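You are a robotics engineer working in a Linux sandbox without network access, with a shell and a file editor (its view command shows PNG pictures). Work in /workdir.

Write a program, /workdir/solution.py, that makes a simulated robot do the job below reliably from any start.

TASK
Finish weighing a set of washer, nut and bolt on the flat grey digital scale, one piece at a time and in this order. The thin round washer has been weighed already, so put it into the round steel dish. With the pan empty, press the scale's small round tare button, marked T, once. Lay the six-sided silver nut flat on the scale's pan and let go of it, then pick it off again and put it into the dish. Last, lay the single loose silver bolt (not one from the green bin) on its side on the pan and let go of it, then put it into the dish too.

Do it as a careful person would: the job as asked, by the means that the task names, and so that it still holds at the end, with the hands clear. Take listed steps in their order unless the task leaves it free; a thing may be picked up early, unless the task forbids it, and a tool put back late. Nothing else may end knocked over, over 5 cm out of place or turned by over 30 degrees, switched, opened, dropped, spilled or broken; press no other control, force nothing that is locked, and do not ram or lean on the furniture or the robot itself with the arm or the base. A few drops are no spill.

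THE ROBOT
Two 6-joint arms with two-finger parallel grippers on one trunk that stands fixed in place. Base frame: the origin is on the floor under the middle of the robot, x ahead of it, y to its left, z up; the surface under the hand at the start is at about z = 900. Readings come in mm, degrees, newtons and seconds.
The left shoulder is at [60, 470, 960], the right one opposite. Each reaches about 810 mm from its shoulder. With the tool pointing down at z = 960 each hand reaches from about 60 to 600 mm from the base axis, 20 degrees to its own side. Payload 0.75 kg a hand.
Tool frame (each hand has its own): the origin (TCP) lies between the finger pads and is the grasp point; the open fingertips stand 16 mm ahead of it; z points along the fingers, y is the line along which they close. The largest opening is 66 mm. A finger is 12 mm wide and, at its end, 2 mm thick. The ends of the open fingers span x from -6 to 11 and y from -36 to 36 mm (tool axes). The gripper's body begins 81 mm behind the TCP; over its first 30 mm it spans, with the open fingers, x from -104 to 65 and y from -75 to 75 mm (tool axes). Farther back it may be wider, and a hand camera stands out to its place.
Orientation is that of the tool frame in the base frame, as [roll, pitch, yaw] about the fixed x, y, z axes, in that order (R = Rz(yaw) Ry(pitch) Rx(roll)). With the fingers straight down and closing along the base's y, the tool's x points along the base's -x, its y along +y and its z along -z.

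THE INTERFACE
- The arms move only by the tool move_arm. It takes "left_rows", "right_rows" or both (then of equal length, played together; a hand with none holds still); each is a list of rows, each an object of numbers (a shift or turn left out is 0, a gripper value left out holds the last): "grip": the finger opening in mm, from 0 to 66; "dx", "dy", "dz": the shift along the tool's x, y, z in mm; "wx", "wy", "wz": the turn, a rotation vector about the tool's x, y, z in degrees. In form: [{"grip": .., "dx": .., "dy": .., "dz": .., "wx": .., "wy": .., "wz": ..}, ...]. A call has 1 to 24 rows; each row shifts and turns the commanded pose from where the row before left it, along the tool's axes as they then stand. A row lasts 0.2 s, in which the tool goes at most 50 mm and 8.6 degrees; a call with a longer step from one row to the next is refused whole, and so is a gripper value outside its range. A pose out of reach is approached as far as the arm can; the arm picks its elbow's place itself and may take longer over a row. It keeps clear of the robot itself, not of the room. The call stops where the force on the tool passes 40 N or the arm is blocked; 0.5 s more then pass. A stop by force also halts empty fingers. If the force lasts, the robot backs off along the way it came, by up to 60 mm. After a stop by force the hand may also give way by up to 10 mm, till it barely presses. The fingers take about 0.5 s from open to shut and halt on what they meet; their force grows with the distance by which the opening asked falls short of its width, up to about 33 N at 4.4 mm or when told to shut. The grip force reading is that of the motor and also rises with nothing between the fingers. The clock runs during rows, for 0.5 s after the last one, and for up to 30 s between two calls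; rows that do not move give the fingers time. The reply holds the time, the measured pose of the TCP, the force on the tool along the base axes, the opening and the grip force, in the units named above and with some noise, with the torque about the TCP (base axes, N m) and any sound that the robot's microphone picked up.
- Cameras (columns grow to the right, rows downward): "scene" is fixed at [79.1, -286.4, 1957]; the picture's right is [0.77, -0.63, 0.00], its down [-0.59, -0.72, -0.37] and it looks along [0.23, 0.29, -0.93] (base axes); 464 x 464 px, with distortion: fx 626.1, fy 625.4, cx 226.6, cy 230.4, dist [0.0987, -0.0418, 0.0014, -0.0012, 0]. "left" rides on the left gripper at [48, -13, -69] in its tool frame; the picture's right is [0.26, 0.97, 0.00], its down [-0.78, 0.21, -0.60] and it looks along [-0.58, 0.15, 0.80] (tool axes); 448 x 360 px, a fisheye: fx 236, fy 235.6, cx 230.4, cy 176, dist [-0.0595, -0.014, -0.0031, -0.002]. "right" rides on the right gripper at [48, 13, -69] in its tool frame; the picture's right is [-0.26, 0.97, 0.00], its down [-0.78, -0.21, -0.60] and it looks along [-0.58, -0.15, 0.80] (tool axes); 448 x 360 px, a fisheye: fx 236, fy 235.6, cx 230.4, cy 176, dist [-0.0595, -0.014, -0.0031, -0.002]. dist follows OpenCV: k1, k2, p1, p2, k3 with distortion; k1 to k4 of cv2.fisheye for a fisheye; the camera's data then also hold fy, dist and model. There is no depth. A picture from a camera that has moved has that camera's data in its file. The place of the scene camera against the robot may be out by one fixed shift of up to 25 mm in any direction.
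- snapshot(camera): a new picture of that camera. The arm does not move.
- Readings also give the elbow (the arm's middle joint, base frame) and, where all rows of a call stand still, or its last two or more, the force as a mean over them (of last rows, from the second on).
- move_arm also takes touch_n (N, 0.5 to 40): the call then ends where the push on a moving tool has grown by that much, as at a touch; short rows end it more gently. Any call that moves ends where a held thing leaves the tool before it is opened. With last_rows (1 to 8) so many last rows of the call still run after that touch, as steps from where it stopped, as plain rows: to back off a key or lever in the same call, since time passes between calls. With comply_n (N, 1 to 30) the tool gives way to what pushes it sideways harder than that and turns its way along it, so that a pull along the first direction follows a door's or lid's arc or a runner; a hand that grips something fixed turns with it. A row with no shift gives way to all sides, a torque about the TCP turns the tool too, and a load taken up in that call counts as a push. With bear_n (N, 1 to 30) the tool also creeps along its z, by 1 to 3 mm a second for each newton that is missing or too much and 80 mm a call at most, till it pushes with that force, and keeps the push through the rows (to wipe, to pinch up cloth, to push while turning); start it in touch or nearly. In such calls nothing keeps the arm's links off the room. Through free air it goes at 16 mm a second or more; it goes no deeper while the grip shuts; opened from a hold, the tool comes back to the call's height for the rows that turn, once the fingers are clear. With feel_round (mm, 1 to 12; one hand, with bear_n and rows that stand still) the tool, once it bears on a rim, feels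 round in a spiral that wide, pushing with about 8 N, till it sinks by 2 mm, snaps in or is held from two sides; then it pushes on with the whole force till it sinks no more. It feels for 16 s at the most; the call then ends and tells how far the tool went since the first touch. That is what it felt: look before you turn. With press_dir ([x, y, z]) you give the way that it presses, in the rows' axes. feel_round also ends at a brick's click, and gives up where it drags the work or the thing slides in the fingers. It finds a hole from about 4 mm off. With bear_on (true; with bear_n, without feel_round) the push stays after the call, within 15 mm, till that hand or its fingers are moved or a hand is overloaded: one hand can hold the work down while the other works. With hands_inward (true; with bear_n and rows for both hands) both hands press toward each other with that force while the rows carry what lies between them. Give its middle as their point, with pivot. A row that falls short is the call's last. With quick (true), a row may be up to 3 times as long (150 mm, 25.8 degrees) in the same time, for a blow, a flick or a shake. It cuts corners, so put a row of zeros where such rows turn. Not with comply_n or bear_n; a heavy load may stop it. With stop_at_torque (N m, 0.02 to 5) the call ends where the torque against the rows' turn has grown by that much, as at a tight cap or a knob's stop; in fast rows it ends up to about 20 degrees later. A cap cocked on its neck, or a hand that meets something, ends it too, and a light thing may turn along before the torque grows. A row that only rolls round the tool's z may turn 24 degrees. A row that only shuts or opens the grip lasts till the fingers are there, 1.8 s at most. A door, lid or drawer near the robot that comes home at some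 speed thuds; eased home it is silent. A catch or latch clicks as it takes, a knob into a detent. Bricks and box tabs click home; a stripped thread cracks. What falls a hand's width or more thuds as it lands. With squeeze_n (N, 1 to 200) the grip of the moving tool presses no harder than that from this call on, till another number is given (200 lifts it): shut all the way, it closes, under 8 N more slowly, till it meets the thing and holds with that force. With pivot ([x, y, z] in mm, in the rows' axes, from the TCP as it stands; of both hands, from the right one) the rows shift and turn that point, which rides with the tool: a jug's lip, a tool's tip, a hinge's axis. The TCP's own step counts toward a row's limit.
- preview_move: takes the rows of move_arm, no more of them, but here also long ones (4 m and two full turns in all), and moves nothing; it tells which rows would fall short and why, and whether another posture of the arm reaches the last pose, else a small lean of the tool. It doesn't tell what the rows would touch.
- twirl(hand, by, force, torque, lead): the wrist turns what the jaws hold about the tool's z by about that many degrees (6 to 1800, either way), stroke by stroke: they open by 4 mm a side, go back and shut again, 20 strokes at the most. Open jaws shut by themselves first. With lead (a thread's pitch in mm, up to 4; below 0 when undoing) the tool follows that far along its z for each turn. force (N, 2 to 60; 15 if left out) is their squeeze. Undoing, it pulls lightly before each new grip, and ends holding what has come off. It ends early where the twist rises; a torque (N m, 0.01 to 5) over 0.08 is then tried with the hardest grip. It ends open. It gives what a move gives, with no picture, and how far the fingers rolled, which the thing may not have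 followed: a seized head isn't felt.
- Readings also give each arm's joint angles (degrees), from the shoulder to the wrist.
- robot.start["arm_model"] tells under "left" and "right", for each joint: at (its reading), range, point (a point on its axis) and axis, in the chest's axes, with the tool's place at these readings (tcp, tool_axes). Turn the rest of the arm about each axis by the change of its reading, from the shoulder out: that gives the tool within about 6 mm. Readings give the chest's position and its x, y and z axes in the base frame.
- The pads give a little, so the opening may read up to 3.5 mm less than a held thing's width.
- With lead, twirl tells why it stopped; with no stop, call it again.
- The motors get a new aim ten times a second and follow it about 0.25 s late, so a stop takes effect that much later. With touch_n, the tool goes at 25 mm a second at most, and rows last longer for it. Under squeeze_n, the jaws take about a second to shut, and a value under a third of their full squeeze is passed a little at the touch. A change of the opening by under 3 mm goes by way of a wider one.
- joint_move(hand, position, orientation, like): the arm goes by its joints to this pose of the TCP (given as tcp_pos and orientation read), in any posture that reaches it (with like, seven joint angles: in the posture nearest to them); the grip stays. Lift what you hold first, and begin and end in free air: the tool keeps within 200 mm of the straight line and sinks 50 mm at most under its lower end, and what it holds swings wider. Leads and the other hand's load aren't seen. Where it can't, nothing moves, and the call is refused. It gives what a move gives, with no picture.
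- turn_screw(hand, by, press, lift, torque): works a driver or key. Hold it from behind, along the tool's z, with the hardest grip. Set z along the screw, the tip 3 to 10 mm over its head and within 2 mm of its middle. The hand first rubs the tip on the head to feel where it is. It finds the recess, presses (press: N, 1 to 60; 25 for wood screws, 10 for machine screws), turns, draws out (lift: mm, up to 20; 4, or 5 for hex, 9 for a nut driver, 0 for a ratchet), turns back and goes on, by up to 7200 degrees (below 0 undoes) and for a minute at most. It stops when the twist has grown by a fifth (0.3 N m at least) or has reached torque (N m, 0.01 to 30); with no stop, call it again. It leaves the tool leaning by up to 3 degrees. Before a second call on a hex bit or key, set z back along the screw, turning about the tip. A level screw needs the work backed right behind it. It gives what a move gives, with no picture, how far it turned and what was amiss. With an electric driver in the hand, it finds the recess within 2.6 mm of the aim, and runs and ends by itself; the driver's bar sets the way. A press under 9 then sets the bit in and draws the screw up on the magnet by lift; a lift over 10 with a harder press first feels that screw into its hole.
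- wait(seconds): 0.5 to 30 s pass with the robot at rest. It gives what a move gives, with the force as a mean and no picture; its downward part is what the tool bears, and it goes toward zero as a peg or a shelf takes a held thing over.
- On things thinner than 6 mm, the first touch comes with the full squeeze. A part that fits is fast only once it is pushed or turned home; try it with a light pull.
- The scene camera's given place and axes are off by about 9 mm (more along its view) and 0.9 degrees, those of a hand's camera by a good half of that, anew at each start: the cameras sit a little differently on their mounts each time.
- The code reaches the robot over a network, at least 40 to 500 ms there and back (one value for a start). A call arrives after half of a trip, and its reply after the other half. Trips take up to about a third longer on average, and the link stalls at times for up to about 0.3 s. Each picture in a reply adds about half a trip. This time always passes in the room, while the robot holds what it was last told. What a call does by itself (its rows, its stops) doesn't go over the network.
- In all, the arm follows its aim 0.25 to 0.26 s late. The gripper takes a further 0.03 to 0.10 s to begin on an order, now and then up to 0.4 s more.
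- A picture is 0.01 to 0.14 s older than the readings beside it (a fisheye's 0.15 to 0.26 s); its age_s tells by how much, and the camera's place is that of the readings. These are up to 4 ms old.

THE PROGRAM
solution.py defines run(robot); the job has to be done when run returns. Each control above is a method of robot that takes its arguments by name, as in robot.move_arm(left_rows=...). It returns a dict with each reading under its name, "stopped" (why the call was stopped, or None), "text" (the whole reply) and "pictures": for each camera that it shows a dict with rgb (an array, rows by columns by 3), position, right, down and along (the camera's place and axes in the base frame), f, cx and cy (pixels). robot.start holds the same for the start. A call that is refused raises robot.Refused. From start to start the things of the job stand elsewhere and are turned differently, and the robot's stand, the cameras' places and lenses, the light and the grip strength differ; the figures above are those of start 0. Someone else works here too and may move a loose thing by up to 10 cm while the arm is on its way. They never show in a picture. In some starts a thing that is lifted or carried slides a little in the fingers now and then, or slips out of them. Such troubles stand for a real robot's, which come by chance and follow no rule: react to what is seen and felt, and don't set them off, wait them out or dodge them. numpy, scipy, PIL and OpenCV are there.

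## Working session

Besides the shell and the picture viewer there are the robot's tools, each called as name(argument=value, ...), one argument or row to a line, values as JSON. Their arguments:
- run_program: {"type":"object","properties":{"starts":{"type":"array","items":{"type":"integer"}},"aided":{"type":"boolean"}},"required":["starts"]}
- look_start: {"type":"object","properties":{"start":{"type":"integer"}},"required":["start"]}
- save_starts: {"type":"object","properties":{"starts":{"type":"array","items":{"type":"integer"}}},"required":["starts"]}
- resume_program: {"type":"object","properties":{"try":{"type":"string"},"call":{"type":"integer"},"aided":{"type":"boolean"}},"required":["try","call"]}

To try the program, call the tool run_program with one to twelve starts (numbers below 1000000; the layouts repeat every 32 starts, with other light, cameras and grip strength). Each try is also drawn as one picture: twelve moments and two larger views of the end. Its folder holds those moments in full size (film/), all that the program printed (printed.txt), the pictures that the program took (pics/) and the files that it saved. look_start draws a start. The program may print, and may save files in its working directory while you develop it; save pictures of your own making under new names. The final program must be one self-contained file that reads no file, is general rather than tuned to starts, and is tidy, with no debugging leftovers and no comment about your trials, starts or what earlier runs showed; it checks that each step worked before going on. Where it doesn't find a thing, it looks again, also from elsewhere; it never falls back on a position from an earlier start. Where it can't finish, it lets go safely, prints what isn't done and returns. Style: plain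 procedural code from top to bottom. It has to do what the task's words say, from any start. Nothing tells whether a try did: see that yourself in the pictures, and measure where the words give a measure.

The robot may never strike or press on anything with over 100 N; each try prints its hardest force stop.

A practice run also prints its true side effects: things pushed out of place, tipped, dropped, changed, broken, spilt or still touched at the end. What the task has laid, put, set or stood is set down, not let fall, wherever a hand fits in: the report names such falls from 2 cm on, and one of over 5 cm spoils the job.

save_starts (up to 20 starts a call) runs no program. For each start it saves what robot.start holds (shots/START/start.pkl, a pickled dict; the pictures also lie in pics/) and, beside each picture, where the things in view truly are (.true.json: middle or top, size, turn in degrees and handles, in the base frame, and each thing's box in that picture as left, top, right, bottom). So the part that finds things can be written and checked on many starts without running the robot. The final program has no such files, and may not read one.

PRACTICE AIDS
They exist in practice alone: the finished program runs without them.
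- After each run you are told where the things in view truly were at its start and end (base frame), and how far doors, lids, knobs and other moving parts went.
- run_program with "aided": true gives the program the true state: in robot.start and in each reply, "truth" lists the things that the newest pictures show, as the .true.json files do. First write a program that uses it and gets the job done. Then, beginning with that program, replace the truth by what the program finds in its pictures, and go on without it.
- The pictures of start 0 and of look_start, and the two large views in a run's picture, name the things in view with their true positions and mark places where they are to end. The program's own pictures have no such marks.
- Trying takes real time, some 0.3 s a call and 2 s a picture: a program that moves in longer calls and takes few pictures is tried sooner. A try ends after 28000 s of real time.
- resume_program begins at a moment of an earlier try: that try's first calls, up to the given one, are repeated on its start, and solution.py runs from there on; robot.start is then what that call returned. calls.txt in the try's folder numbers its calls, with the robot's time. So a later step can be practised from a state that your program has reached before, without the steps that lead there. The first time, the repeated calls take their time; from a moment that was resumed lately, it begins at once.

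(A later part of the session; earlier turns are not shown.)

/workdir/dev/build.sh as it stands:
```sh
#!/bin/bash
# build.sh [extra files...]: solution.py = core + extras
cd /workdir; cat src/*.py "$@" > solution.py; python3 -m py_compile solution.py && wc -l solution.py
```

run_program(
  starts=[22,23,24,25,26,27,28,29,30,31],
)

```text
start 22: the program ran to its end; ended at 232 s after 113 calls; force stops 0; side effects: none; picture: runs/026_start22/film.png
truly, at the start (base frame, mm): washer middle [505.0, -106.0, 919.0], turned 164.0 degrees; steel parts dish middle [297.0, -106.0, 915.0], turned -172.0 degrees; digital scale tare button middle [425.0, -14.0, 919.0], slid to -0.0 (shut 0.0, open 2.0); nut middle [330.0, -203.0, 904.0], turned -140.0 degrees; digital scale pan top [480.0, -118.0, 918.0], turned -180.0 degrees; bolt middle [340.0, 101.0, 909.0], turned 3.0 degrees; beige nutrunner bit middle [531.0, -269.0, 1003.0], turned to 0.0 degrees (shut 0.0, open 360.0); digital scale middle [480.0, -100.0, 909.0], turned -180.0 degrees; work bench fixture clamp middle [637.0, -97.0, 1013.0], turned to 31.0 degrees (shut 0.0, open 95.0); latch plate left screw middle [585.0, -380.0, 915.0], turned to 0.0 degrees (shut 0.0, open 1080.0); latch plate middle [571.0, -400.0, 906.0], turned 0.0 degrees; latch plate right screw middle [585.0, -420.0, 915.0], turned to 0.0 degrees (shut 0.0, open 1080.0)
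truly, at the end (base frame, mm): washer middle [315.0, -87.0, 905.0], turned 179.0 degrees; steel parts dish middle [297.0, -106.0, 915.0], turned -172.0 degrees; digital scale tare button middle [425.0, -14.0, 919.0], slid to -0.0 (shut 0.0, open 2.0); nut middle [313.0, -114.0, 908.0], turned -121.0 degrees; digital scale pan top [480.0, -118.0, 918.0], turned 180.0 degrees; bolt middle [296.0, -104.0, 913.0], turned -96.0 degrees; latch plate middle [576.0, -550.0, 906.0], turned 0.0 degrees; latch plate right screw middle [590.0, -570.0, 915.0], turned to 0.0 degrees (shut 0.0, open 1080.0); latch plate right screw middle [585.0, -420.0, 915.0], turned to 0.0 degrees (shut 0.0, open 1080.0); latch plate middle [571.0, -400.0, 906.0], turned 0.0 degrees; latch plate left screw middle [585.0, -380.0, 915.0], turned to 0.0 degrees (shut 0.0, open 1080.0); link arm middle [617.0, -670.0, 907.0], turned 0.0 degrees; beige nutrunner bit middle [531.0, -269.0, 1003.0], turned to 0.0 degrees (shut 0.0, open 360.0); link arm middle [617.0, -725.0, 907.0], turned 0.0 degrees; black link arm bush middle [660.0, -670.0, 920.0], slid to 0.0 (shut 0.0, open 10.0); blue link arm bush middle [660.0, -725.0, 920.0], slid to 0.0 (shut 0.0, open 10.0)
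truly, parts that move: digital scale tare button slides from 0 (shut) to 2 (open) mm: -0 at the start, -0 to 2 on the way, -0 at the end; beige nutrunner bit turns from 0 (shut) to 360 (open) degrees: 0 at the start, 0 to 0 on the way, 0 at the end; work bench fixture clamp turns from 0 (shut) to 95 (open) degrees: 31 at the start, 31 to 31 on the way, 31 at the end; latch plate left screw turns from 0 (shut) to 1080 (open) degrees: 0 at the start, 0 to 0 on the way, 0 at the end; latch plate right screw turns from 0 (shut) to 1080 (open) degrees: 0 at the start, 0 to 0 on the way, 0 at the end; tester on key slides from 0 (shut) to 2 (open) mm: -0 at the start, -0 to -0 on the way, -0 at the end; tester zero key slides from 0 (shut) to 2 (open) mm: -0 at the start, -0 to -0 on the way, -0 at the end; latch plate right screw turns from 0 (shut) to 1080 (open) degrees: 0 at the start, 0 to 0 on the way, 0 at the end
Done: the washer, the nut and the bolt lie in the dish.

start 23: the program ran to its end; ended at 255 s after 119 calls; force stops 0; side effects: none; picture: runs/026_start23/film.png
truly, at the start (base frame, mm): washer middle [541.0, -102.0, 919.0], turned 0.0 degrees; steel parts dish middle [359.0, -89.0, 915.0], turned 105.0 degrees; digital scale tare button middle [475.0, 36.0, 919.0], slid to -0.0 (shut 0.0, open 2.0); nut middle [432.0, -186.0, 904.0], turned -9.0 degrees; digital scale pan top [530.0, -68.0, 918.0], turned -180.0 degrees; bolt middle [486.0, 174.0, 909.0], turned 72.0 degrees; digital scale middle [530.0, -50.0, 909.0], turned -180.0 degrees; rubber stamp middle [610.0, -840.0, 939.0], turned 0.0 degrees; link arm middle [667.0, -730.0, 907.0], turned 0.0 degrees; link arm middle [667.0, -675.0, 907.0], turned 0.0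 degrees; link arm middle [667.0, -620.0, 907.0], turned 0.0 degrees; silver link arm bush middle [710.0, -730.0, 920.0], slid to 0.0 (shut 0.0, open 10.0); ink pad middle [630.0, -960.0, 908.0], turned 0.0 degrees; work bench fixture clamp middle [687.0, -47.0, 1013.0], turned to 31.0 degrees (shut 0.0, open 95.0)
truly, at the end (base frame, mm): washer middle [378.0, -69.0, 905.0], turned -1.0 degrees; steel parts dish middle [359.0, -89.0, 915.0], turned 105.0 degrees; digital scale tare button middle [475.0, 36.0, 919.0], slid to -0.0 (shut 0.0, open 2.0); nut middle [377.0, -95.0, 908.0], turned 0.0 degrees; digital scale pan top [530.0, -68.0, 918.0], turned -180.0 degrees; bolt middle [352.0, -91.0, 913.0], turned 105.0 degrees; latch plate middle [626.0, -500.0, 906.0], turned 0.0 degrees; link arm middle [667.0, -620.0, 907.0], turned 0.0 degrees; link arm middle [667.0, -675.0, 907.0], turned 0.0 degrees; link arm middle [667.0, -730.0, 907.0], turned 0.0 degrees; latch plate middle [621.0, -350.0, 906.0], turned 0.0 degrees; rubber stamp middle [610.0, -840.0, 939.0], turned 0.0 degrees; black link arm bush middle [710.0, -620.0, 920.0], slid to 0.0 (shut 0.0, open 10.0); blue link arm bush middle [710.0, -675.0, 920.0], slid to 0.0 (shut 0.0, open 10.0); silver link arm bush middle [710.0, -730.0, 920.0], slid to 0.0 (shut 0.0, open 10.0); beige nutrunner bit middle [581.0, -219.0, 1003.0], turned to 0.0 degrees (shut 0.0, open 360.0)
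truly, parts that move: digital scale tare button slides from 0 (shut) to 2 (open) mm: -0 at the start, -0 to 2 on the way, -0 at the end; silver link arm bush slides from 0 (shut) to 10 (open) mm: 0 at the start, 0 to 0 on the way, 0 at the end; work bench fixture clamp turns from 0 (shut) to 95 (open) degrees: 31 at the start, 31 to 31 on the way, 31 at the end; latch plate right screw turns from 0 (shut) to 1080 (open) degrees: 0 at the start, 0 to 0 on the way, 0 at the end; black link arm bush slides from 0 (shut) to 10 (open) mm: 0 at the start, 0 to 0 on the way, 0 at the end; latch plate left screw turns from 0 (shut) to 1080 (open) degrees: 0 at the start, 0 to 0 on the way, 0 at the end; blue link arm bush slides from 0 (shut) to 10 (open) mm: 0 at the start, 0 to 0 on the way, 0 at the end; beige nutrunner bit turns from 0 (shut) to 360 (open) degrees: 0 at the start, 0 to 0 on the way, 0 at the end
Done: the washer, the nut and the bolt lie in the dish.

start 24: the program ran to its end; ended at 285 s after 115 calls; force stops 0; side effects: none; picture: runs/026_start24/film.png
truly, at the start (base frame, mm): washer middle [555.0, -111.0, 919.0], turned 175.0 degrees; steel parts dish middle [298.0, -95.0, 915.0], turned 179.0 degrees; digital scale tare button middle [425.0, -14.0, 919.0], slid to -0.0 (shut 0.0, open 2.0); nut middle [438.0, -263.0, 904.0], turned -134.0 degrees; digital scale pan top [480.0, -118.0, 918.0], turned -180.0 degrees; bolt middle [426.0, 134.0, 909.0], turned 141.0 degrees; beige nutrunner bit middle [531.0, -269.0, 1003.0], turned to 0.0 degrees (shut 0.0, open 360.0); digital scale middle [480.0, -100.0, 909.0], turned -180.0 degrees; work bench fixture clamp middle [637.0, -97.0, 1013.0], turned to 31.0 degrees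 (shut 0.0, open 95.0); latch plate left screw middle [585.0, -380.0, 915.0], turned to 0.0 degrees (shut 0.0, open 1080.0); latch plate middle [571.0, -400.0, 906.0], turned 0.0 degrees; latch plate right screw middle [585.0, -420.0, 915.0], turned to 0.0 degrees (shut 0.0, open 1080.0)
truly, at the end (base frame, mm): washer middle [314.0, -77.0, 905.0], turned -124.0 degrees; steel parts dish middle [298.0, -95.0, 915.0], turned 178.0 degrees; digital scale tare button middle [425.0, -14.0, 919.0], slid to -0.0 (shut 0.0, open 2.0); nut middle [315.0, -101.0, 908.0], turned -58.0 degrees; digital scale pan top [480.0, -118.0, 918.0], turned -180.0 degrees; bolt middle [287.0, -97.0, 913.0], turned 89.0 degrees; latch plate middle [576.0, -550.0, 906.0], turned 0.0 degrees; latch plate right screw middle [590.0, -570.0, 915.0], turned to 0.0 degrees (shut 0.0, open 1080.0); latch plate left screw middle [590.0, -530.0, 915.0], turned to 0.0 degrees (shut 0.0, open 1080.0); latch plate right screw middle [585.0, -420.0, 915.0], turned to 0.0 degrees (shut 0.0, open 1080.0); latch plate middle [571.0, -400.0, 906.0], turned 0.0 degrees; link arm middle [617.0, -670.0, 907.0], turned 0.0 degrees; latch plate left screw middle [585.0, -380.0, 915.0], turned to 0.0 degrees (shut 0.0, open 1080.0); beige nutrunner bit middle [531.0, -269.0, 1003.0], turned to 0.0 degrees (shut 0.0, open 360.0); link arm middle [617.0, -725.0, 907.0], turned 0.0 degrees; black link arm bush middle [660.0, -670.0, 920.0], slid to 0.0 (shut 0.0, open 10.0)
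truly, parts that move: digital scale tare button slides from 0 (shut) to 2 (open) mm: -0 at the start, -0 to 2 on the way, -0 at the end; beige nutrunner bit turns from 0 (shut) to 360 (open) degrees: 0 at the start, 0 to 0 on the way, 0 at the end; work bench fixture clamp turns from 0 (shut) to 95 (open) degrees: 31 at the start, 31 to 31 on the way, 31 at the end; latch plate left screw turns from 0 (shut) to 1080 (open) degrees: 0 at the start, 0 to 0 on the way, 0 at the end; latch plate right screw turns from 0 (shut) to 1080 (open) degrees: 0 at the start, 0 to 0 on the way, 0 at the end; tester on key slides from 0 (shut) to 2 (open) mm: -0 at the start, -0 to -0 on the way, -0 at the end; tester zero key slides from 0 (shut) to 2 (open) mm: -0 at the start, -0 to -0 on the way, -0 at the end; latch plate right screw turns from 0 (shut) to 1080 (open) degrees: 0 at the start, 0 to 0 on the way, 0 at the end
Done: the washer, the nut and the bolt lie in the dish.

start 25: the program ran to its end; ended at 244 s after 112 calls; force stops 0; side effects: none; picture: runs/026_start25/film.png
truly, at the start (base frame, mm): washer middle [440.0, -152.0, 919.0], turned -27.0 degrees; steel parts dish middle [304.0, -55.0, 915.0], turned -167.0 degrees; digital scale tare button middle [425.0, -14.0, 919.0], slid to -0.0 (shut 0.0, open 2.0); nut middle [371.0, -207.0, 904.0], turned -77.0 degrees; digital scale pan top [480.0, -118.0, 918.0], turned 180.0 degrees; bolt middle [416.0, 128.0, 909.0], turned -129.0 degrees; beige nutrunner bit middle [531.0, -269.0, 1003.0], turned to 0.0 degrees (shut 0.0, open 360.0); digital scale middle [480.0, -100.0, 909.0], turned 180.0 degrees; work bench fixture clamp middle [637.0, -97.0, 1013.0], turned to 31.0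 degrees (shut 0.0, open 95.0); latch plate middle [571.0, -400.0, 906.0], turned 0.0 degrees
truly, at the end (base frame, mm): washer middle [291.0, -81.0, 905.0], turned -16.0 degrees; steel parts dish middle [304.0, -55.0, 915.0], turned -167.0 degrees; digital scale tare button middle [425.0, -14.0, 919.0], slid to -0.0 (shut 0.0, open 2.0); nut middle [315.0, -73.0, 908.0], turned -1.0 degrees; digital scale pan top [480.0, -118.0, 918.0], turned -180.0 degrees; bolt middle [286.0, -47.0, 913.0], turned -123.0 degrees; latch plate middle [576.0, -550.0, 906.0], turned 0.0 degrees; link arm middle [617.0, -670.0, 907.0], turned 0.0 degrees; latch plate middle [571.0, -400.0, 906.0], turned 0.0 degrees; link arm middle [617.0, -725.0, 907.0], turned 0.0 degrees; black link arm bush middle [660.0, -670.0, 920.0], slid to 0.0 (shut 0.0, open 10.0); beige nutrunner bit middle [531.0, -269.0, 1003.0], turned to 0.0 degrees (shut 0.0, open 360.0); link arm middle [617.0, -780.0, 907.0], turned 0.0 degrees; blue link arm bush middle [660.0, -725.0, 920.0], slid to 0.0 (shut 0.0, open 10.0); rubber stamp middle [560.0, -890.0, 939.0], turned 0.0 degrees; latch plate middle [696.0, -555.0, 906.0], turned 0.0 degrees
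truly, parts that move: digital scale tare button slides from 0 (shut) to 2 (open) mm: -0 at the start, -0 to 2 on the way, -0 at the end; beige nutrunner bit turns from 0 (shut) to 360 (open) degrees: 0 at the start, 0 to 0 on the way, 0 at the end; work bench fixture clamp turns from 0 (shut) to 95 (open) degrees: 31 at the start, 31 to 31 on the way, 31 at the end; tester on key slides from 0 (shut) to 2 (open) mm: -0 at the start, -0 to -0 on the way, -0 at the end; tester zero key slides from 0 (shut) to 2 (open) mm: -0 at the start, -0 to -0 on the way, -0 at the end; blue link arm bush slides from 0 (shut) to 10 (open) mm: 0 at the start, 0 to 0 on the way, 0 at the end; work bench fixture swing stop turns from -90 (shut) to 0 (open) degrees: -90 at the start, -90 to -90 on the way, -90 at the end; black link arm bush slides from 0 (shut) to 10 (open) mm: 0 at the start, 0 to 0 on the way, 0 at the end
Done: the washer, the nut and the bolt lie in the dish.

start 26: the program ran to its end; ended at 268 s after 119 calls; force stops 0; side effects: none; picture: runs/026_start26/film.png
truly, at the start (base frame, mm): washer middle [433.0, -91.0, 919.0], turned -169.0 degrees; steel parts dish middle [306.0, -38.0, 915.0], turned 74.0 degrees; digital scale tare button middle [425.0, 86.0, 919.0], slid to -0.0 (shut 0.0, open 2.0); nut middle [373.0, -219.0, 904.0], turned 44.0 degrees; digital scale pan top [480.0, -18.0, 918.0], turned 180.0 degrees; bolt middle [397.0, 176.0, 909.0], turned 42.0 degrees; beige nutrunner bit middle [531.0, -169.0, 1003.0], turned to 0.0 degrees (shut 0.0, open 360.0); digital scale middle [480.0, 0.0, 909.0], turned 180.0 degrees; work bench fixture clamp middle [637.0, 3.0, 1013.0], turned to 31.0 degrees (shut 0.0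, open 95.0); latch plate left screw middle [585.0, -280.0, 915.0], turned to 0.0 degrees (shut 0.0, open 1080.0); latch plate middle [571.0, -300.0, 906.0], turned 0.0 degrees; latch plate right screw middle [585.0, -320.0, 915.0], turned to 0.0 degrees (shut 0.0, open 1080.0)
truly, at the end (base frame, mm): washer middle [295.0, -60.0, 905.0], turned -165.0 degrees; steel parts dish middle [306.0, -38.0, 915.0], turned 74.0 degrees; digital scale tare button middle [425.0, 86.0, 919.0], slid to -0.0 (shut 0.0, open 2.0); nut middle [318.0, -51.0, 908.0], turned 60.0 degrees; digital scale pan top [480.0, -18.0, 918.0], turned -180.0 degrees; bolt middle [305.0, -20.0, 913.0], turned -16.0 degrees; latch plate middle [576.0, -450.0, 906.0], turned 0.0 degrees; link arm middle [617.0, -570.0, 907.0], turned 0.0 degrees; latch plate left screw middle [590.0, -430.0, 915.0], turned to 0.0 degrees (shut 0.0, open 1080.0); link arm middle [617.0, -625.0, 907.0], turned 0.0 degrees; tester on key middle [640.0, 675.0, 952.0], slid to -0.0 (shut 0.0, open 2.0); link arm middle [617.0, -680.0, 907.0], turned 0.0 degrees; rubber stamp middle [560.0, -790.0, 939.0], turned 0.0 degrees; tester zero key middle [640.0, 715.0, 952.0], slid to -0.0 (shut 0.0, open 2.0); black link arm bush middle [660.0, -570.0, 920.0], slid to 0.0 (shut 0.0, open 10.0); blue link arm bush middle [660.0, -625.0, 920.0], slid to 0.0 (shut 0.0, open 10.0)
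truly, parts that move: digital scale tare button slides from 0 (shut) to 2 (open) mm: -0 at the start, -0 to 2 on the way, -0 at the end; beige nutrunner bit turns from 0 (shut) to 360 (open) degrees: 0 at the start, 0 to 0 on the way, 0 at the end; work bench fixture clamp turns from 0 (shut) to 95 (open) degrees: 31 at the start, 31 to 31 on the way, 31 at the end; latch plate left screw turns from 0 (shut) to 1080 (open) degrees: 0 at the start, 0 to 0 on the way, 0 at the end; latch plate right screw turns from 0 (shut) to 1080 (open) degrees: 0 at the start, 0 to 0 on the way, 0 at the end; latch plate left screw turns from 0 (shut) to 1080 (open) degrees: 0 at the start, 0 to 0 on the way, 0 at the end; latch plate left screw turns from 0 (shut) to 1080 (open) degrees: 0 at the start, 0 to 0 on the way, 0 at the end; work bench fixture swing stop turns from -90 (shut) to 0 (open) degrees: -90 at the start, -90 to -90 on the way, -90 at the end
Done: the washer, the nut and the bolt lie in the dish.

start 27: the program ran to its end; ended at 277 s after 125 calls; force stops 0; side effects: washer was let fall 3 cm into its place; picture: runs/026_start27/film.png
truly, at the start (base frame, mm): washer middle [426.0, -89.0, 919.0], turned 117.0 degrees; steel parts dish middle [308.0, 44.0, 915.0], turned 74.0 degrees; digital scale tare button middle [425.0, 86.0, 919.0], slid to -0.0 (shut 0.0, open 2.0); nut middle [263.0, -158.0, 904.0], turned 156.0 degrees; digital scale pan top [480.0, -18.0, 918.0], turned 180.0 degrees; bolt middle [279.0, 181.0, 909.0], turned -25.0 degrees; beige nutrunner bit middle [531.0, -169.0, 1003.0], turned to 0.0 degrees (shut 0.0, open 360.0); digital scale middle [480.0, 0.0, 909.0], turned 180.0 degrees; work bench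 fixture clamp middle [637.0, 3.0, 1013.0], turned to 31.0 degrees (shut 0.0, open 95.0); latch plate left screw middle [585.0, -280.0, 915.0], turned to 0.0 degrees (shut 0.0, open 1080.0); latch plate middle [571.0, -300.0, 906.0], turned 0.0 degrees; latch plate right screw middle [585.0, -320.0, 915.0], turned to 0.0 degrees (shut 0.0, open 1080.0)
truly, at the end (base frame, mm): washer middle [298.0, 35.0, 905.0], turned 125.0 degrees; steel parts dish middle [308.0, 44.0, 915.0], turned 74.0 degrees; digital scale tare button middle [425.0, 86.0, 919.0], slid to -0.0 (shut 0.0, open 2.0); nut middle [294.0, 61.0, 908.0], turned -166.0 degrees; digital scale pan top [480.0, -18.0, 918.0], turned 180.0 degrees; bolt middle [320.0, 51.0, 913.0], turned -77.0 degrees; latch plate right screw middle [590.0, -470.0, 915.0], turned to 0.0 degrees (shut 0.0, open 1080.0); latch plate middle [576.0, -450.0, 906.0], turned 0.0 degrees; link arm middle [617.0, -570.0, 907.0], turned 0.0 degrees; link arm middle [617.0, -625.0, 907.0], turned 0.0 degrees; rubber stamp middle [560.0, -790.0, 939.0], turned 0.0 degrees; latch plate left screw middle [590.0, -430.0, 915.0], turned to 0.0 degrees (shut 0.0, open 1080.0); link arm middle [617.0, -680.0, 907.0], turned 0.0 degrees; black link arm bush middle [660.0, -570.0, 920.0], slid to 0.0 (shut 0.0, open 10.0); blue link arm bush middle [660.0, -625.0, 920.0], slid to 0.0 (shut 0.0, open 10.0); silver link arm bush middle [660.0, -680.0, 920.0], slid to 0.0 (shut 0.0, open 10.0)
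truly, parts that move: digital scale tare button slides from 0 (shut) to 2 (open) mm: -0 at the start, -0 to 2 on the way, -0 at the end; beige nutrunner bit turns from 0 (shut) to 360 (open) degrees: 0 at the start, 0 to 0 on the way, 0 at the end; work bench fixture clamp turns from 0 (shut) to 95 (open) degrees: 31 at the start, 31 to 31 on the way, 31 at the end; latch plate left screw turns from 0 (shut) to 1080 (open) degrees: 0 at the start, 0 to 0 on the way, 0 at the end; latch plate right screw turns from 0 (shut) to 1080 (open) degrees: 0 at the start, 0 to 0 on the way, 0 at the end; tester on key slides from 0 (shut) to 2 (open) mm: -0 at the start, -0 to -0 on the way, -0 at the end; tester zero key slides from 0 (shut) to 2 (open) mm: -0 at the start, -0 to -0 on the way, -0 at the end; latch plate right screw turns from 0 (shut) to 1080 (open) degrees: 0 at the start, 0 to 0 on the way, 0 at the end
Done: the washer, the nut and the bolt lie in the dish.

start 28: the program ran to its end; ended at 227 s after 111 calls; force stops 0; side effects: none; picture: runs/026_start28/film.png
truly, at the start (base frame, mm): washer middle [566.0, -118.0, 919.0], turned -139.0 degrees; steel parts dish middle [359.0, -64.0, 915.0], turned 103.0 degrees; digital scale tare button middle [475.0, -14.0, 919.0], slid to -0.0 (shut 0.0, open 2.0); nut middle [392.0, -310.0, 904.0], turned -10.0 degrees; digital scale pan top [530.0, -118.0, 918.0], turned 180.0 degrees; bolt middle [323.0, 99.0, 909.0], turned 118.0 degrees; beige nutrunner bit middle [581.0, -269.0, 1003.0], turned to 0.0 degrees (shut 0.0, open 360.0); digital scale middle [530.0, -100.0, 909.0], turned 180.0 degrees; tester on key middle [690.0, 575.0, 952.0], slid to -0.0 (shut 0.0, open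 2.0); tester zero key middle [690.0, 615.0, 952.0], slid to -0.0 (shut 0.0, open 2.0); microfibre cloth middle [726.0, 361.0, 903.0]; work bench fixture clamp middle [687.0, -97.0, 1013.0], turned to 31.0 degrees (shut 0.0, open 95.0); latch plate left screw middle [635.0, -380.0, 915.0], turned to 0.0 degrees (shut 0.0, open 1080.0); latch plate middle [621.0, -400.0, 906.0], turned 0.0 degrees
truly, at the end (base frame, mm): washer middle [377.0, -46.0, 905.0], turned -90.0 degrees; steel parts dish middle [359.0, -64.0, 915.0], turned 103.0 degrees; digital scale tare button middle [475.0, -14.0, 919.0], slid to -0.0 (shut 0.0, open 2.0); nut middle [377.0, -70.0, 908.0], turned 59.0 degrees; digital scale pan top [530.0, -118.0, 918.0], turned -180.0 degrees; bolt middle [337.0, -64.0, 913.0], turned 73.0 degrees; latch plate middle [626.0, -550.0, 906.0], turned 0.0 degrees; latch plate right screw middle [640.0, -570.0, 915.0], turned to 0.0 degrees (shut 0.0, open 1080.0); latch plate left screw middle [640.0, -530.0, 915.0], turned to 0.0 degrees (shut 0.0, open 1080.0); latch plate right screw middle [635.0, -420.0, 915.0], turned to 0.0 degrees (shut 0.0, open 1080.0); latch plate middle [621.0, -400.0, 906.0], turned 0.0 degrees; link arm middle [667.0, -670.0, 907.0], turned 0.0 degrees; latch plate left screw middle [635.0, -380.0, 915.0], turned to 0.0 degrees (shut 0.0, open 1080.0); link arm middle [667.0, -725.0, 907.0], turned 0.0 degrees; beige nutrunner bit middle [581.0, -269.0, 1003.0], turned to 0.0 degrees (shut 0.0, open 360.0); black link arm bush middle [710.0, -670.0, 920.0], slid to 0.0 (shut 0.0, open 10.0)
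truly, parts that move: digital scale tare button slides from 0 (shut) to 2 (open) mm: -0 at the start, -0 to 2 on the way, -0 at the end; beige nutrunner bit turns from 0 (shut) to 360 (open) degrees: 0 at the start, 0 to 0 on the way, 0 at the end; tester on key slides from 0 (shut) to 2 (open) mm: -0 at the start, -0 to -0 on the way, -0 at the end; tester zero key slides from 0 (shut) to 2 (open) mm: -0 at the start, -0 to -0 on the way, -0 at the end; work bench fixture clamp turns from 0 (shut) to 95 (open) degrees: 31 at the start, 31 to 31 on the way, 31 at the end; latch plate left screw turns from 0 (shut) to 1080 (open) degrees: 0 at the start, 0 to 0 on the way, 0 at the end; latch plate right screw turns from 0 (shut) to 1080 (open) degrees: 0 at the start, 0 to 0 on the way, 0 at the end; latch plate left screw turns from 0 (shut) to 1080 (open) degrees: 0 at the start, 0 to 0 on the way, 0 at the end
Done: the washer, the nut and the bolt lie in the dish.

start 29: the program ran to its end; ended at 242 s after 115 calls; force stops 0; side effects: none; picture: runs/026_start29/film.png
truly, at the start (base frame, mm): washer middle [438.0, -160.0, 919.0], turned 61.0 degrees; steel parts dish middle [310.0, -121.0, 915.0], turned 174.0 degrees; digital scale tare button middle [425.0, -14.0, 919.0], slid to -0.0 (shut 0.0, open 2.0); nut middle [318.0, -254.0, 904.0], turned 28.0 degrees; digital scale pan top [480.0, -118.0, 918.0], turned -180.0 degrees; bolt middle [303.0, 92.0, 909.0], turned 54.0 degrees; beige nutrunner bit middle [531.0, -269.0, 1003.0], turned to 0.0 degrees (shut 0.0, open 360.0); digital scale middle [480.0, -100.0, 909.0], turned -180.0 degrees; work bench fixture clamp middle [637.0, -97.0, 1013.0], turned to 31.0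 degrees (shut 0.0, open 95.0); latch plate middle [571.0, -400.0, 906.0], turned 0.0 degrees
truly, at the end (base frame, mm): washer middle [298.0, -147.0, 905.0], turned 75.0 degrees; steel parts dish middle [310.0, -121.0, 915.0], turned 174.0 degrees; digital scale tare button middle [425.0, -14.0, 919.0], slid to -0.0 (shut 0.0, open 2.0); nut middle [320.0, -140.0, 908.0], turned 60.0 degrees; digital scale pan top [480.0, -118.0, 918.0], turned -180.0 degrees; bolt middle [290.0, -118.0, 913.0], turned 59.0 degrees; latch plate middle [576.0, -550.0, 906.0], turned 0.0 degrees; latch plate left screw middle [590.0, -530.0, 915.0], turned to 0.0 degrees (shut 0.0, open 1080.0); latch plate right screw middle [590.0, -570.0, 915.0], turned to 0.0 degrees (shut 0.0, open 1080.0); latch plate right screw middle [585.0, -420.0, 915.0], turned to 0.0 degrees (shut 0.0, open 1080.0); latch plate middle [571.0, -400.0, 906.0], turned 0.0 degrees; latch plate left screw middle [585.0, -380.0, 915.0], turned to 0.0 degrees (shut 0.0, open 1080.0); link arm middle [617.0, -670.0, 907.0], turned 0.0 degrees; beige nutrunner bit middle [531.0, -269.0, 1003.0], turned to 0.0 degrees (shut 0.0, open 360.0); black link arm bush middle [660.0, -670.0, 920.0], slid to 0.0 (shut 0.0, open 10.0); link arm middle [617.0, -725.0, 907.0], turned 0.0 degrees
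truly, parts that move: digital scale tare button slides from 0 (shut) to 2 (open) mm: -0 at the start, -0 to 2 on the way, -0 at the end; beige nutrunner bit turns from 0 (shut) to 360 (open) degrees: 0 at the start, 0 to 0 on the way, 0 at the end; work bench fixture clamp turns from 0 (shut) to 95 (open) degrees: 31 at the start, 31 to 31 on the way, 31 at the end; tester on key slides from 0 (shut) to 2 (open) mm: -0 at the start, -0 to -0 on the way, -0 at the end; tester zero key slides from 0 (shut) to 2 (open) mm: -0 at the start, -0 to -0 on the way, -0 at the end; blue link arm bush slides from 0 (shut) to 10 (open) mm: 0 at the start, 0 to 0 on the way, 0 at the end; work bench fixture swing stop turns from -90 (shut) to 0 (open) degrees: -90 at the start, -90 to -90 on the way, -90 at the end; latch plate left screw turns from 0 (shut) to 1080 (open) degrees: 0 at the start, 0 to 0 on the way, 0 at the end
Done: the washer, the nut and the bolt lie in the dish.

start 30: the program ran to its end; ended at 247 s after 117 calls; force stops 0; side effects: none; picture: runs/026_start30/film.png
truly, at the start (base frame, mm): washer middle [422.0, -41.0, 919.0], turned -88.0 degrees; steel parts dish middle [312.0, -96.0, 915.0], turned -87.0 degrees; digital scale tare button middle [425.0, -14.0, 919.0], slid to -0.0 (shut 0.0, open 2.0); nut middle [349.0, -214.0, 904.0], turned 154.0 degrees; digital scale pan top [480.0, -118.0, 918.0], turned 180.0 degrees; bolt middle [329.0, 128.0, 909.0], turned -176.0 degrees; beige nutrunner bit middle [531.0, -269.0, 1003.0], turned to 0.0 degrees (shut 0.0, open 360.0); digital scale middle [480.0, -100.0, 909.0], turned 180.0 degrees; work bench fixture clamp middle [637.0, -97.0, 1013.0], turned to 31.0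 degrees (shut 0.0, open 95.0); latch plate middle [571.0, -400.0, 906.0], turned 0.0 degrees
truly, at the end (base frame, mm): washer middle [301.0, -120.0, 905.0], turned -75.0 degrees; steel parts dish middle [312.0, -96.0, 915.0], turned -87.0 degrees; digital scale tare button middle [425.0, -14.0, 919.0], slid to -0.0 (shut 0.0, open 2.0); nut middle [323.0, -113.0, 908.0], turned 180.0 degrees; digital scale pan top [480.0, -118.0, 918.0], turned 180.0 degrees; bolt middle [315.0, -84.0, 913.0], turned 150.0 degrees; latch plate middle [576.0, -550.0, 906.0], turned 0.0 degrees; latch plate right screw middle [590.0, -570.0, 915.0], turned to 0.0 degrees (shut 0.0, open 1080.0); latch plate left screw middle [590.0, -530.0, 915.0], turned to 0.0 degrees (shut 0.0, open 1080.0); latch plate middle [571.0, -400.0, 906.0], turned 0.0 degrees; link arm middle [617.0, -670.0, 907.0], turned 0.0 degrees; beige nutrunner bit middle [531.0, -269.0, 1003.0], turned to 0.0 degrees (shut 0.0, open 360.0); link arm middle [617.0, -725.0, 907.0], turned 0.0 degrees; black link arm bush middle [660.0, -670.0, 920.0], slid to 0.0 (shut 0.0, open 10.0); blue link arm bush middle [660.0, -725.0, 920.0], slid to 0.0 (shut 0.0, open 10.0); link arm middle [617.0, -780.0, 907.0], turned 0.0 degrees
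truly, parts that move: digital scale tare button slides from 0 (shut) to 2 (open) mm: -0 at the start, -0 to 2 on the way, -0 at the end; beige nutrunner bit turns from 0 (shut) to 360 (open) degrees: 0 at the start, 0 to 0 on the way, 0 at the end; work bench fixture clamp turns from 0 (shut) to 95 (open) degrees: 31 at the start, 31 to 31 on the way, 31 at the end; tester on key slides from 0 (shut) to 2 (open) mm: -0 at the start, -0 to -0 on the way, -0 at the end; blue link arm bush slides from 0 (shut) to 10 (open) mm: 0 at the start, 0 to 0 on the way, 0 at the end; silver link arm bush slides from 0 (shut) to 10 (open) mm: 0 at the start, 0 to 0 on the way, 0 at the end; work bench fixture swing stop turns from -90 (shut) to 0 (open) degrees: -90 at the start, -90 to -90 on the way, -90 at the end; latch plate left screw turns from 0 (shut) to 1080 (open) degrees: 0 at the start, 0 to 0 on the way, 0 at the end
Done: the washer, the nut and the bolt lie in the dish.

start 31: the program ran to its end; ended at 274 s after 124 calls; force stops 0; side effects: none; picture: runs/026_start31/film.png
truly, at the start (base frame, mm): washer middle [487.0, -39.0, 919.0], turned 14.0 degrees; steel parts dish middle [356.0, -102.0, 915.0], turned 0.0 degrees; digital scale tare button middle [475.0, 36.0, 919.0], slid to -0.0 (shut 0.0, open 2.0); nut middle [345.0, -188.0, 904.0], turned 152.0 degrees; digital scale pan top [530.0, -68.0, 918.0], turned 180.0 degrees; bolt middle [410.0, 204.0, 909.0], turned -47.0 degrees; digital scale middle [530.0, -50.0, 909.0], turned 180.0 degrees; beige nutrunner bit middle [581.0, -219.0, 1003.0], turned to 0.0 degrees (shut 0.0, open 360.0); work bench fixture clamp middle [687.0, -47.0, 1013.0], turned to 31.0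 degrees (shut 0.0, open 95.0)
truly, at the end (base frame, mm): washer middle [346.0, -123.0, 905.0], turned 44.0 degrees; steel parts dish middle [356.0, -102.0, 915.0], turned 0.0 degrees; digital scale tare button middle [475.0, 36.0, 919.0], slid to -0.0 (shut 0.0, open 2.0); nut middle [366.0, -109.0, 908.0], turned 165.0 degrees; digital scale pan top [530.0, -68.0, 918.0], turned -180.0 degrees; bolt middle [362.0, -83.0, 913.0], turned -32.0 degrees; latch plate middle [626.0, -500.0, 906.0], turned 0.0 degrees; latch plate right screw middle [640.0, -520.0, 915.0], turned to 0.0 degrees (shut 0.0, open 1080.0); latch plate middle [621.0, -350.0, 906.0], turned 0.0 degrees; link arm middle [667.0, -620.0, 907.0], turned 0.0 degrees; link arm middle [667.0, -675.0, 907.0], turned 0.0 degrees; beige nutrunner bit middle [581.0, -219.0, 1003.0], turned to 0.0 degrees (shut 0.0, open 360.0); black link arm bush middle [710.0, -620.0, 920.0], slid to 0.0 (shut 0.0, open 10.0); link arm middle [667.0, -730.0, 907.0], turned 0.0 degrees; blue link arm bush middle [710.0, -675.0, 920.0], slid to 0.0 (shut 0.0, open 10.0); rubber stamp middle [610.0, -840.0, 939.0], turned 0.0 degrees
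truly, parts that move: digital scale tare button slides from 0 (shut) to 2 (open) mm: -0 at the start, -0 to 2 on the way, -0 at the end; beige nutrunner bit turns from 0 (shut) to 360 (open) degrees: 0 at the start, 0 to 0 on the way, 0 at the end; work bench fixture clamp turns from 0 (shut) to 95 (open) degrees: 31 at the start, 31 to 31 on the way, 31 at the end; tester zero key slides from 0 (shut) to 2 (open) mm: -0 at the start, -0 to -0 on the way, -0 at the end; blue link arm bush slides from 0 (shut) to 10 (open) mm: 0 at the start, 0 to 0 on the way, 0 at the end; silver link arm bush slides from 0 (shut) to 10 (open) mm: 0 at the start, 0 to 0 on the way, 0 at the end; work bench fixture swing stop turns from -90 (shut) to 0 (open) degrees: -90 at the start, -90 to -90 on the way, -90 at the end; latch plate left screw turns from 0 (shut) to 1080 (open) degrees: 0 at the start, 0 to 0 on the way, 0 at the end
Done: the washer, the nut and the bolt lie in the dish.
```

View /workdir/runs/026_start27/film.png

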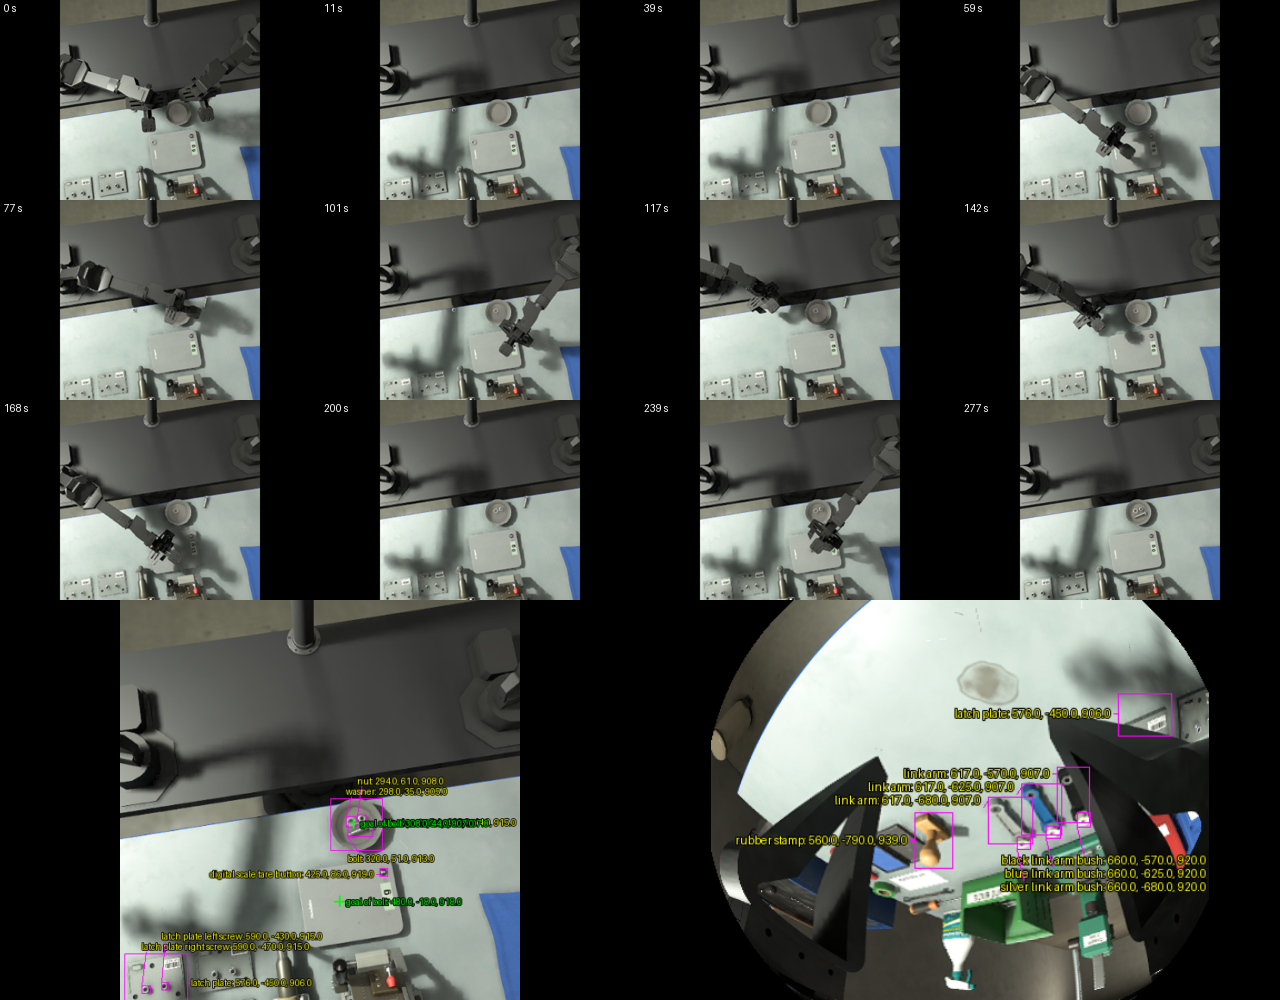

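```bash
cd /workdir/runs/026_start27; ls . pics film; cut -c1-260 calls.txt | sed -n 15,50p; cd ..; grep -c "left the tool" 026_*/calls.txt
```

```text
.:
calls.txt
film
film.png
pics
printed.txt
solution.py

film:
00_0s.png
01_11s.png
02_39s.png
03_59s.png
04_77s.png
05_101s.png
06_117s.png
07_142s.png
08_168s.png
09_200s.png
10_239s.png
11_277s.png

pics:
000_left.json
000_left.png
000_right.json
000_right.png
000_scene.json
000_scene.png
004_scene.json
004_scene.png
005_scene.json
005_scene.png
009_left.json
009_left.png
011_left.json
011_left.png
014_left.json
014_left.png
020_right.json
020_right.png
022_right.json
022_right.png
025_right.json
025_right.png
028_right.json
028_right.png
030_right.json
030_right.png
043_right.json
043_right.png
050_left.json
050_left.png
052_left.json
052_left.png
059_right.json
059_right.png
062_right.json
062_right.png
064_right.json
064_right.png
067_right.json
067_right.png
069_right.json
069_right.png
073_right.json
073_right.png
081_right.json
081_right.png
088_right.json
088_right.png
090_right.json
090_right.png
094_right.json
094_right.png
101_right.json
101_right.png
109_right.json
109_right.png
114_left.json
114_left.png
116_left.json
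116_left.png
124_left.json
124_left.png
130_left.json
130_left.png
133_left.json
133_left.png
137_left.json
137_left.png
144_left.json
144_left.png
152_left.json
152_left.png
15 45.3 s snapshot
16 47.4 s move_arm
17 47.5 s snapshot
18 51.2 s move_arm
19 51.4 s snapshot
20 59.4 s move_arm
21 59.5 s snapshot
22 62.1 s move_arm
23 62.2 s snapshot
24 65.3 s move_arm
25 68.0 s move_arm
26 69.2 s move_arm
27 70.9 s move_arm
28 75.3 s move_arm
29 76.9 s wait
30 78.4 s move_arm
31 80.1 s move_arm
32 81.2 s wait
33 81.4 s snapshot
34 87.3 s move_arm
35 88.4 s move_arm
36 93.9 s move_arm
37 94.8 s move_arm
38 95.0 s snapshot
39 97.3 s move_arm
40 97.5 s snapshot
41 100.5 s move_arm
42 102.5 s move_arm
43 107.9 s move_arm
44 113.2 s move_arm
45 113.4 s snapshot
46 116.7 s move_arm
47 116.9 s snapshot
48 119.7 s move_arm
49 119.8 s snapshot
50 125.5 s move_arm
026_start22/calls.txt:0
026_start23/calls.txt:0
026_start24/calls.txt:0
026_start25/calls.txt:0
026_start26/calls.txt:0
026_start27/calls.txt:0
026_start28/calls.txt:0
026_start29/calls.txt:0
026_start30/calls.txt:0
026_start31/calls.txt:0
```

```bash
cd /workdir/runs; for r in 026_*; do echo $r $(grep -c wait $r/calls.txt) $(grep wait $r/calls.txt | awk '{printf "%s ",$1}'); done; python3 - <<'EOF'
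import cv2,numpy as np
ims=[cv2.resize(cv2.imread('026_start27/pics/%s.png'%n),None,fx=1.0,fy=1.0) for n in ('028_right','030_right','043_right')]
cv2.imwrite('/workdir/tmp/a.png',np.hstack(ims))
EOF
```

```text
026_start22 5 35 59 76 93 110
026_start23 5 37 62 80 99 116
026_start24 5 36 59 76 93 112
026_start25 5 35 59 77 93 110
026_start26 5 36 64 81 99 116
026_start27 6 29 32 67 85 103 122
026_start28 5 35 57 74 91 108
026_start29 5 37 61 78 95 112
026_start30 5 36 61 78 97 114
026_start31 5 41 68 85 103 121
```

View /workdir/tmp/a.png

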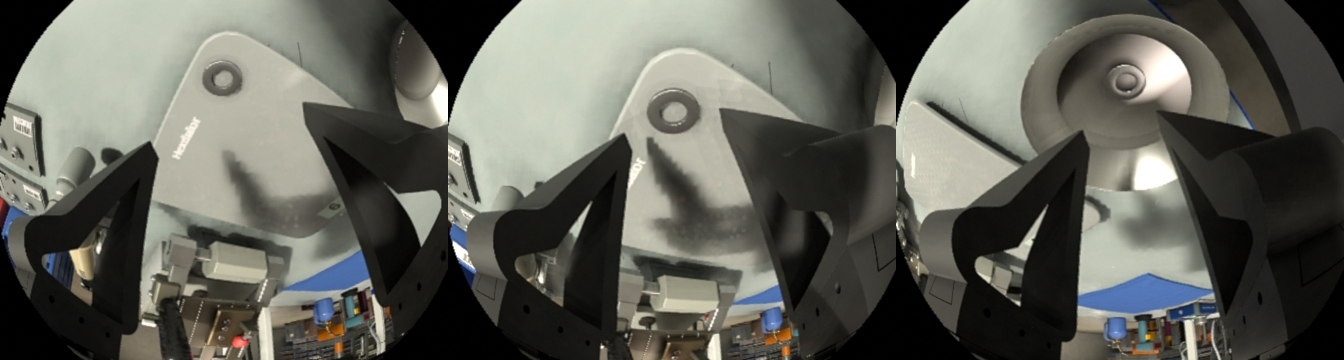

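```bash
cd /workdir/runs; cat > /workdir/dev/weigh.py <<'EOF'
# weigh.py prefix : the pictures taken after each 2 s wait (piece on the pan)
import cv2,numpy as np,glob,sys,os
ims=[]
for r in sorted(glob.glob('/workdir/runs/%s_*'%sys.argv[1])):
    L=[l.split() for l in open(r+'/calls.txt') if l[0].isdigit()]
    pics=sorted(p for p in glob.glob(r+'/pics/*.png') if not os.path.basename(p).startswith('000'))
    snaps=[i for i,l in enumerate(L) if l[3]=='snapshot']
    assert len(snaps)==len(pics),(r,len(snaps),len(pics))
    for i,p in zip(snaps,pics):
        if L[i-1][3]=='wait' and float(L[i-1][1])-float(L[i-2][1])>1.9:
            im=cv2.imread(p)[:250,40:410].copy();cv2.putText(im,r.split('_')[-1]+' '+L[i][1],(2,12),0,0.45,(0,255,255),1);ims.append(im)
while len(ims)%4: ims.append(0*ims[0])
cv2.imwrite('/workdir/tmp/a.png',np.vstack([np.hstack(ims[i:i+4]) for i in range(0,len(ims),4)]))
print(len(ims))
EOF
python3 /workdir/dev/weigh.py 026
```

```text
20
```

View /workdir/tmp/a.png

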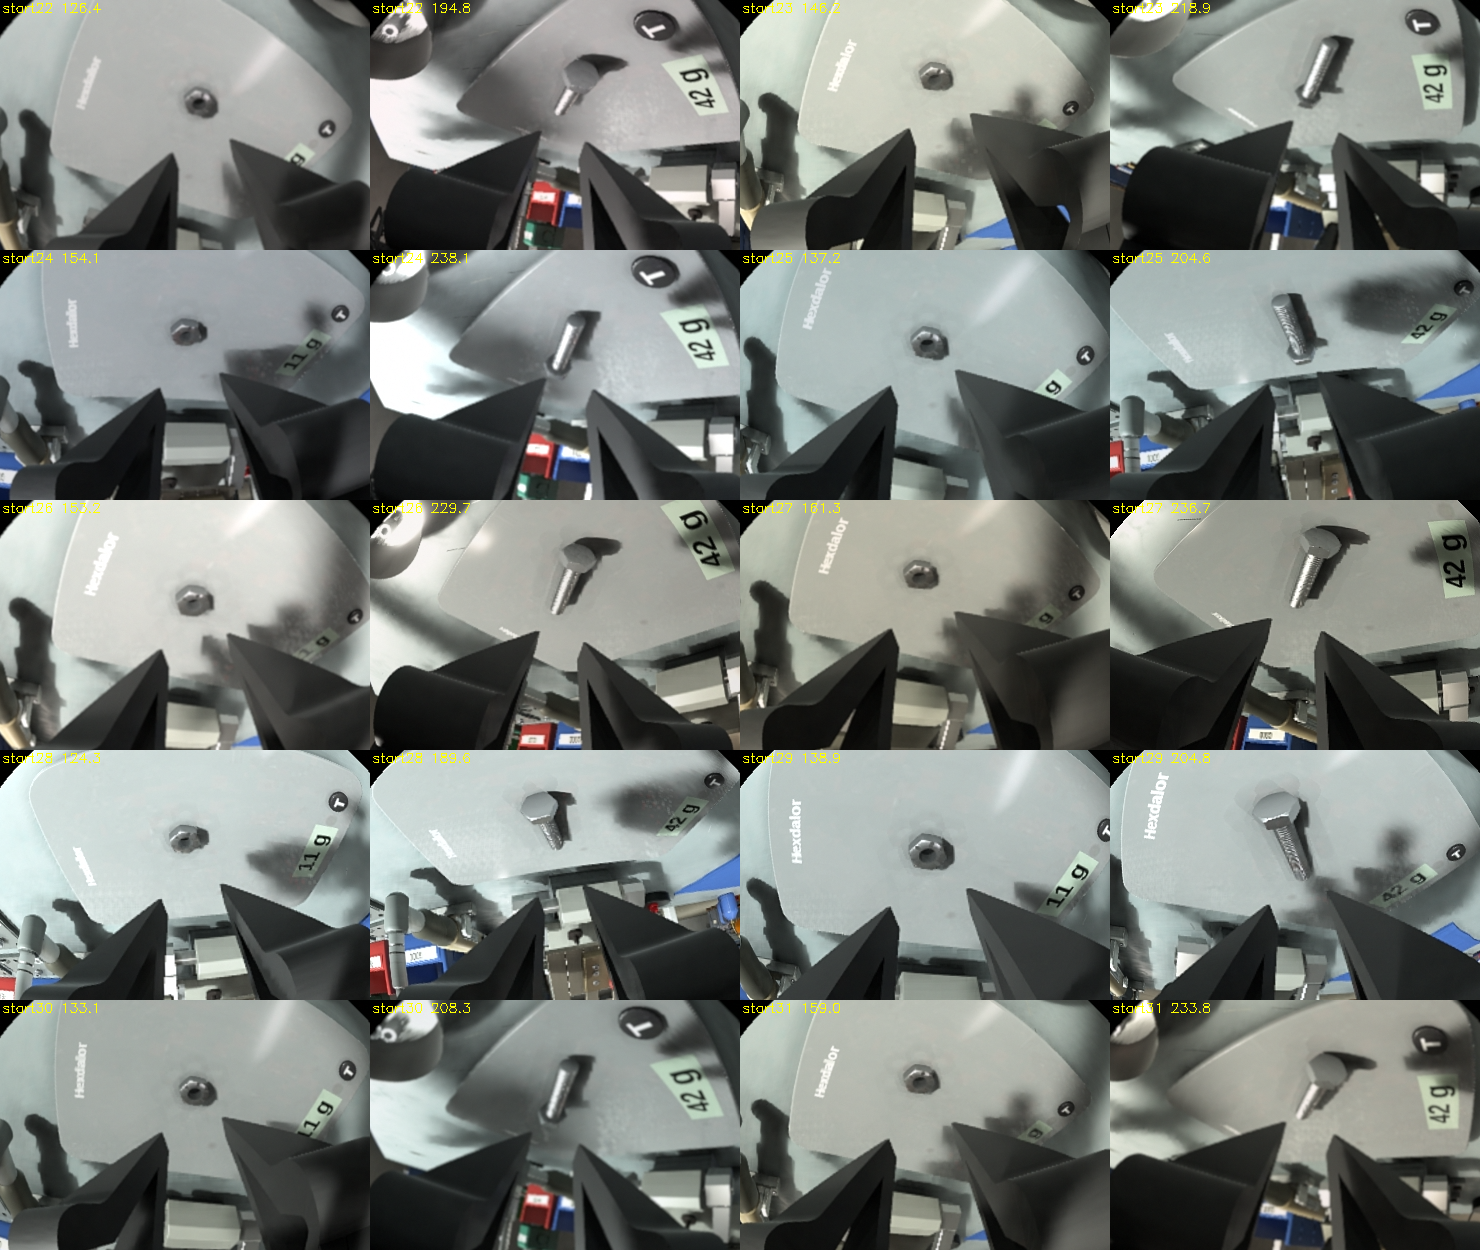

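```bash
cd /workdir; dev/build.sh dev/wrap.py; cat dev/mv.py
```

```text
1567 solution.py
from data import *
L=load(sys.argv[1]);a,b=int(sys.argv[2]),int(sys.argv[3])
for name,r,k in L[a:b+1]:
    if name!='move_arm': continue
    h=[x for x in k['args']][0][:-5]
    print(k['n'],k['tag'][:14],h[0],len(k['args'][h+'_rows']),np.round(r[h+'_tcp_pos']),np.round(r[h+'_orientation']),'q',np.round(r[h+'_joint angles']),'F',np.round(r[h+'_ft_force']),'goal',np.round(k['goal']) if 'goal' in k else '')
```

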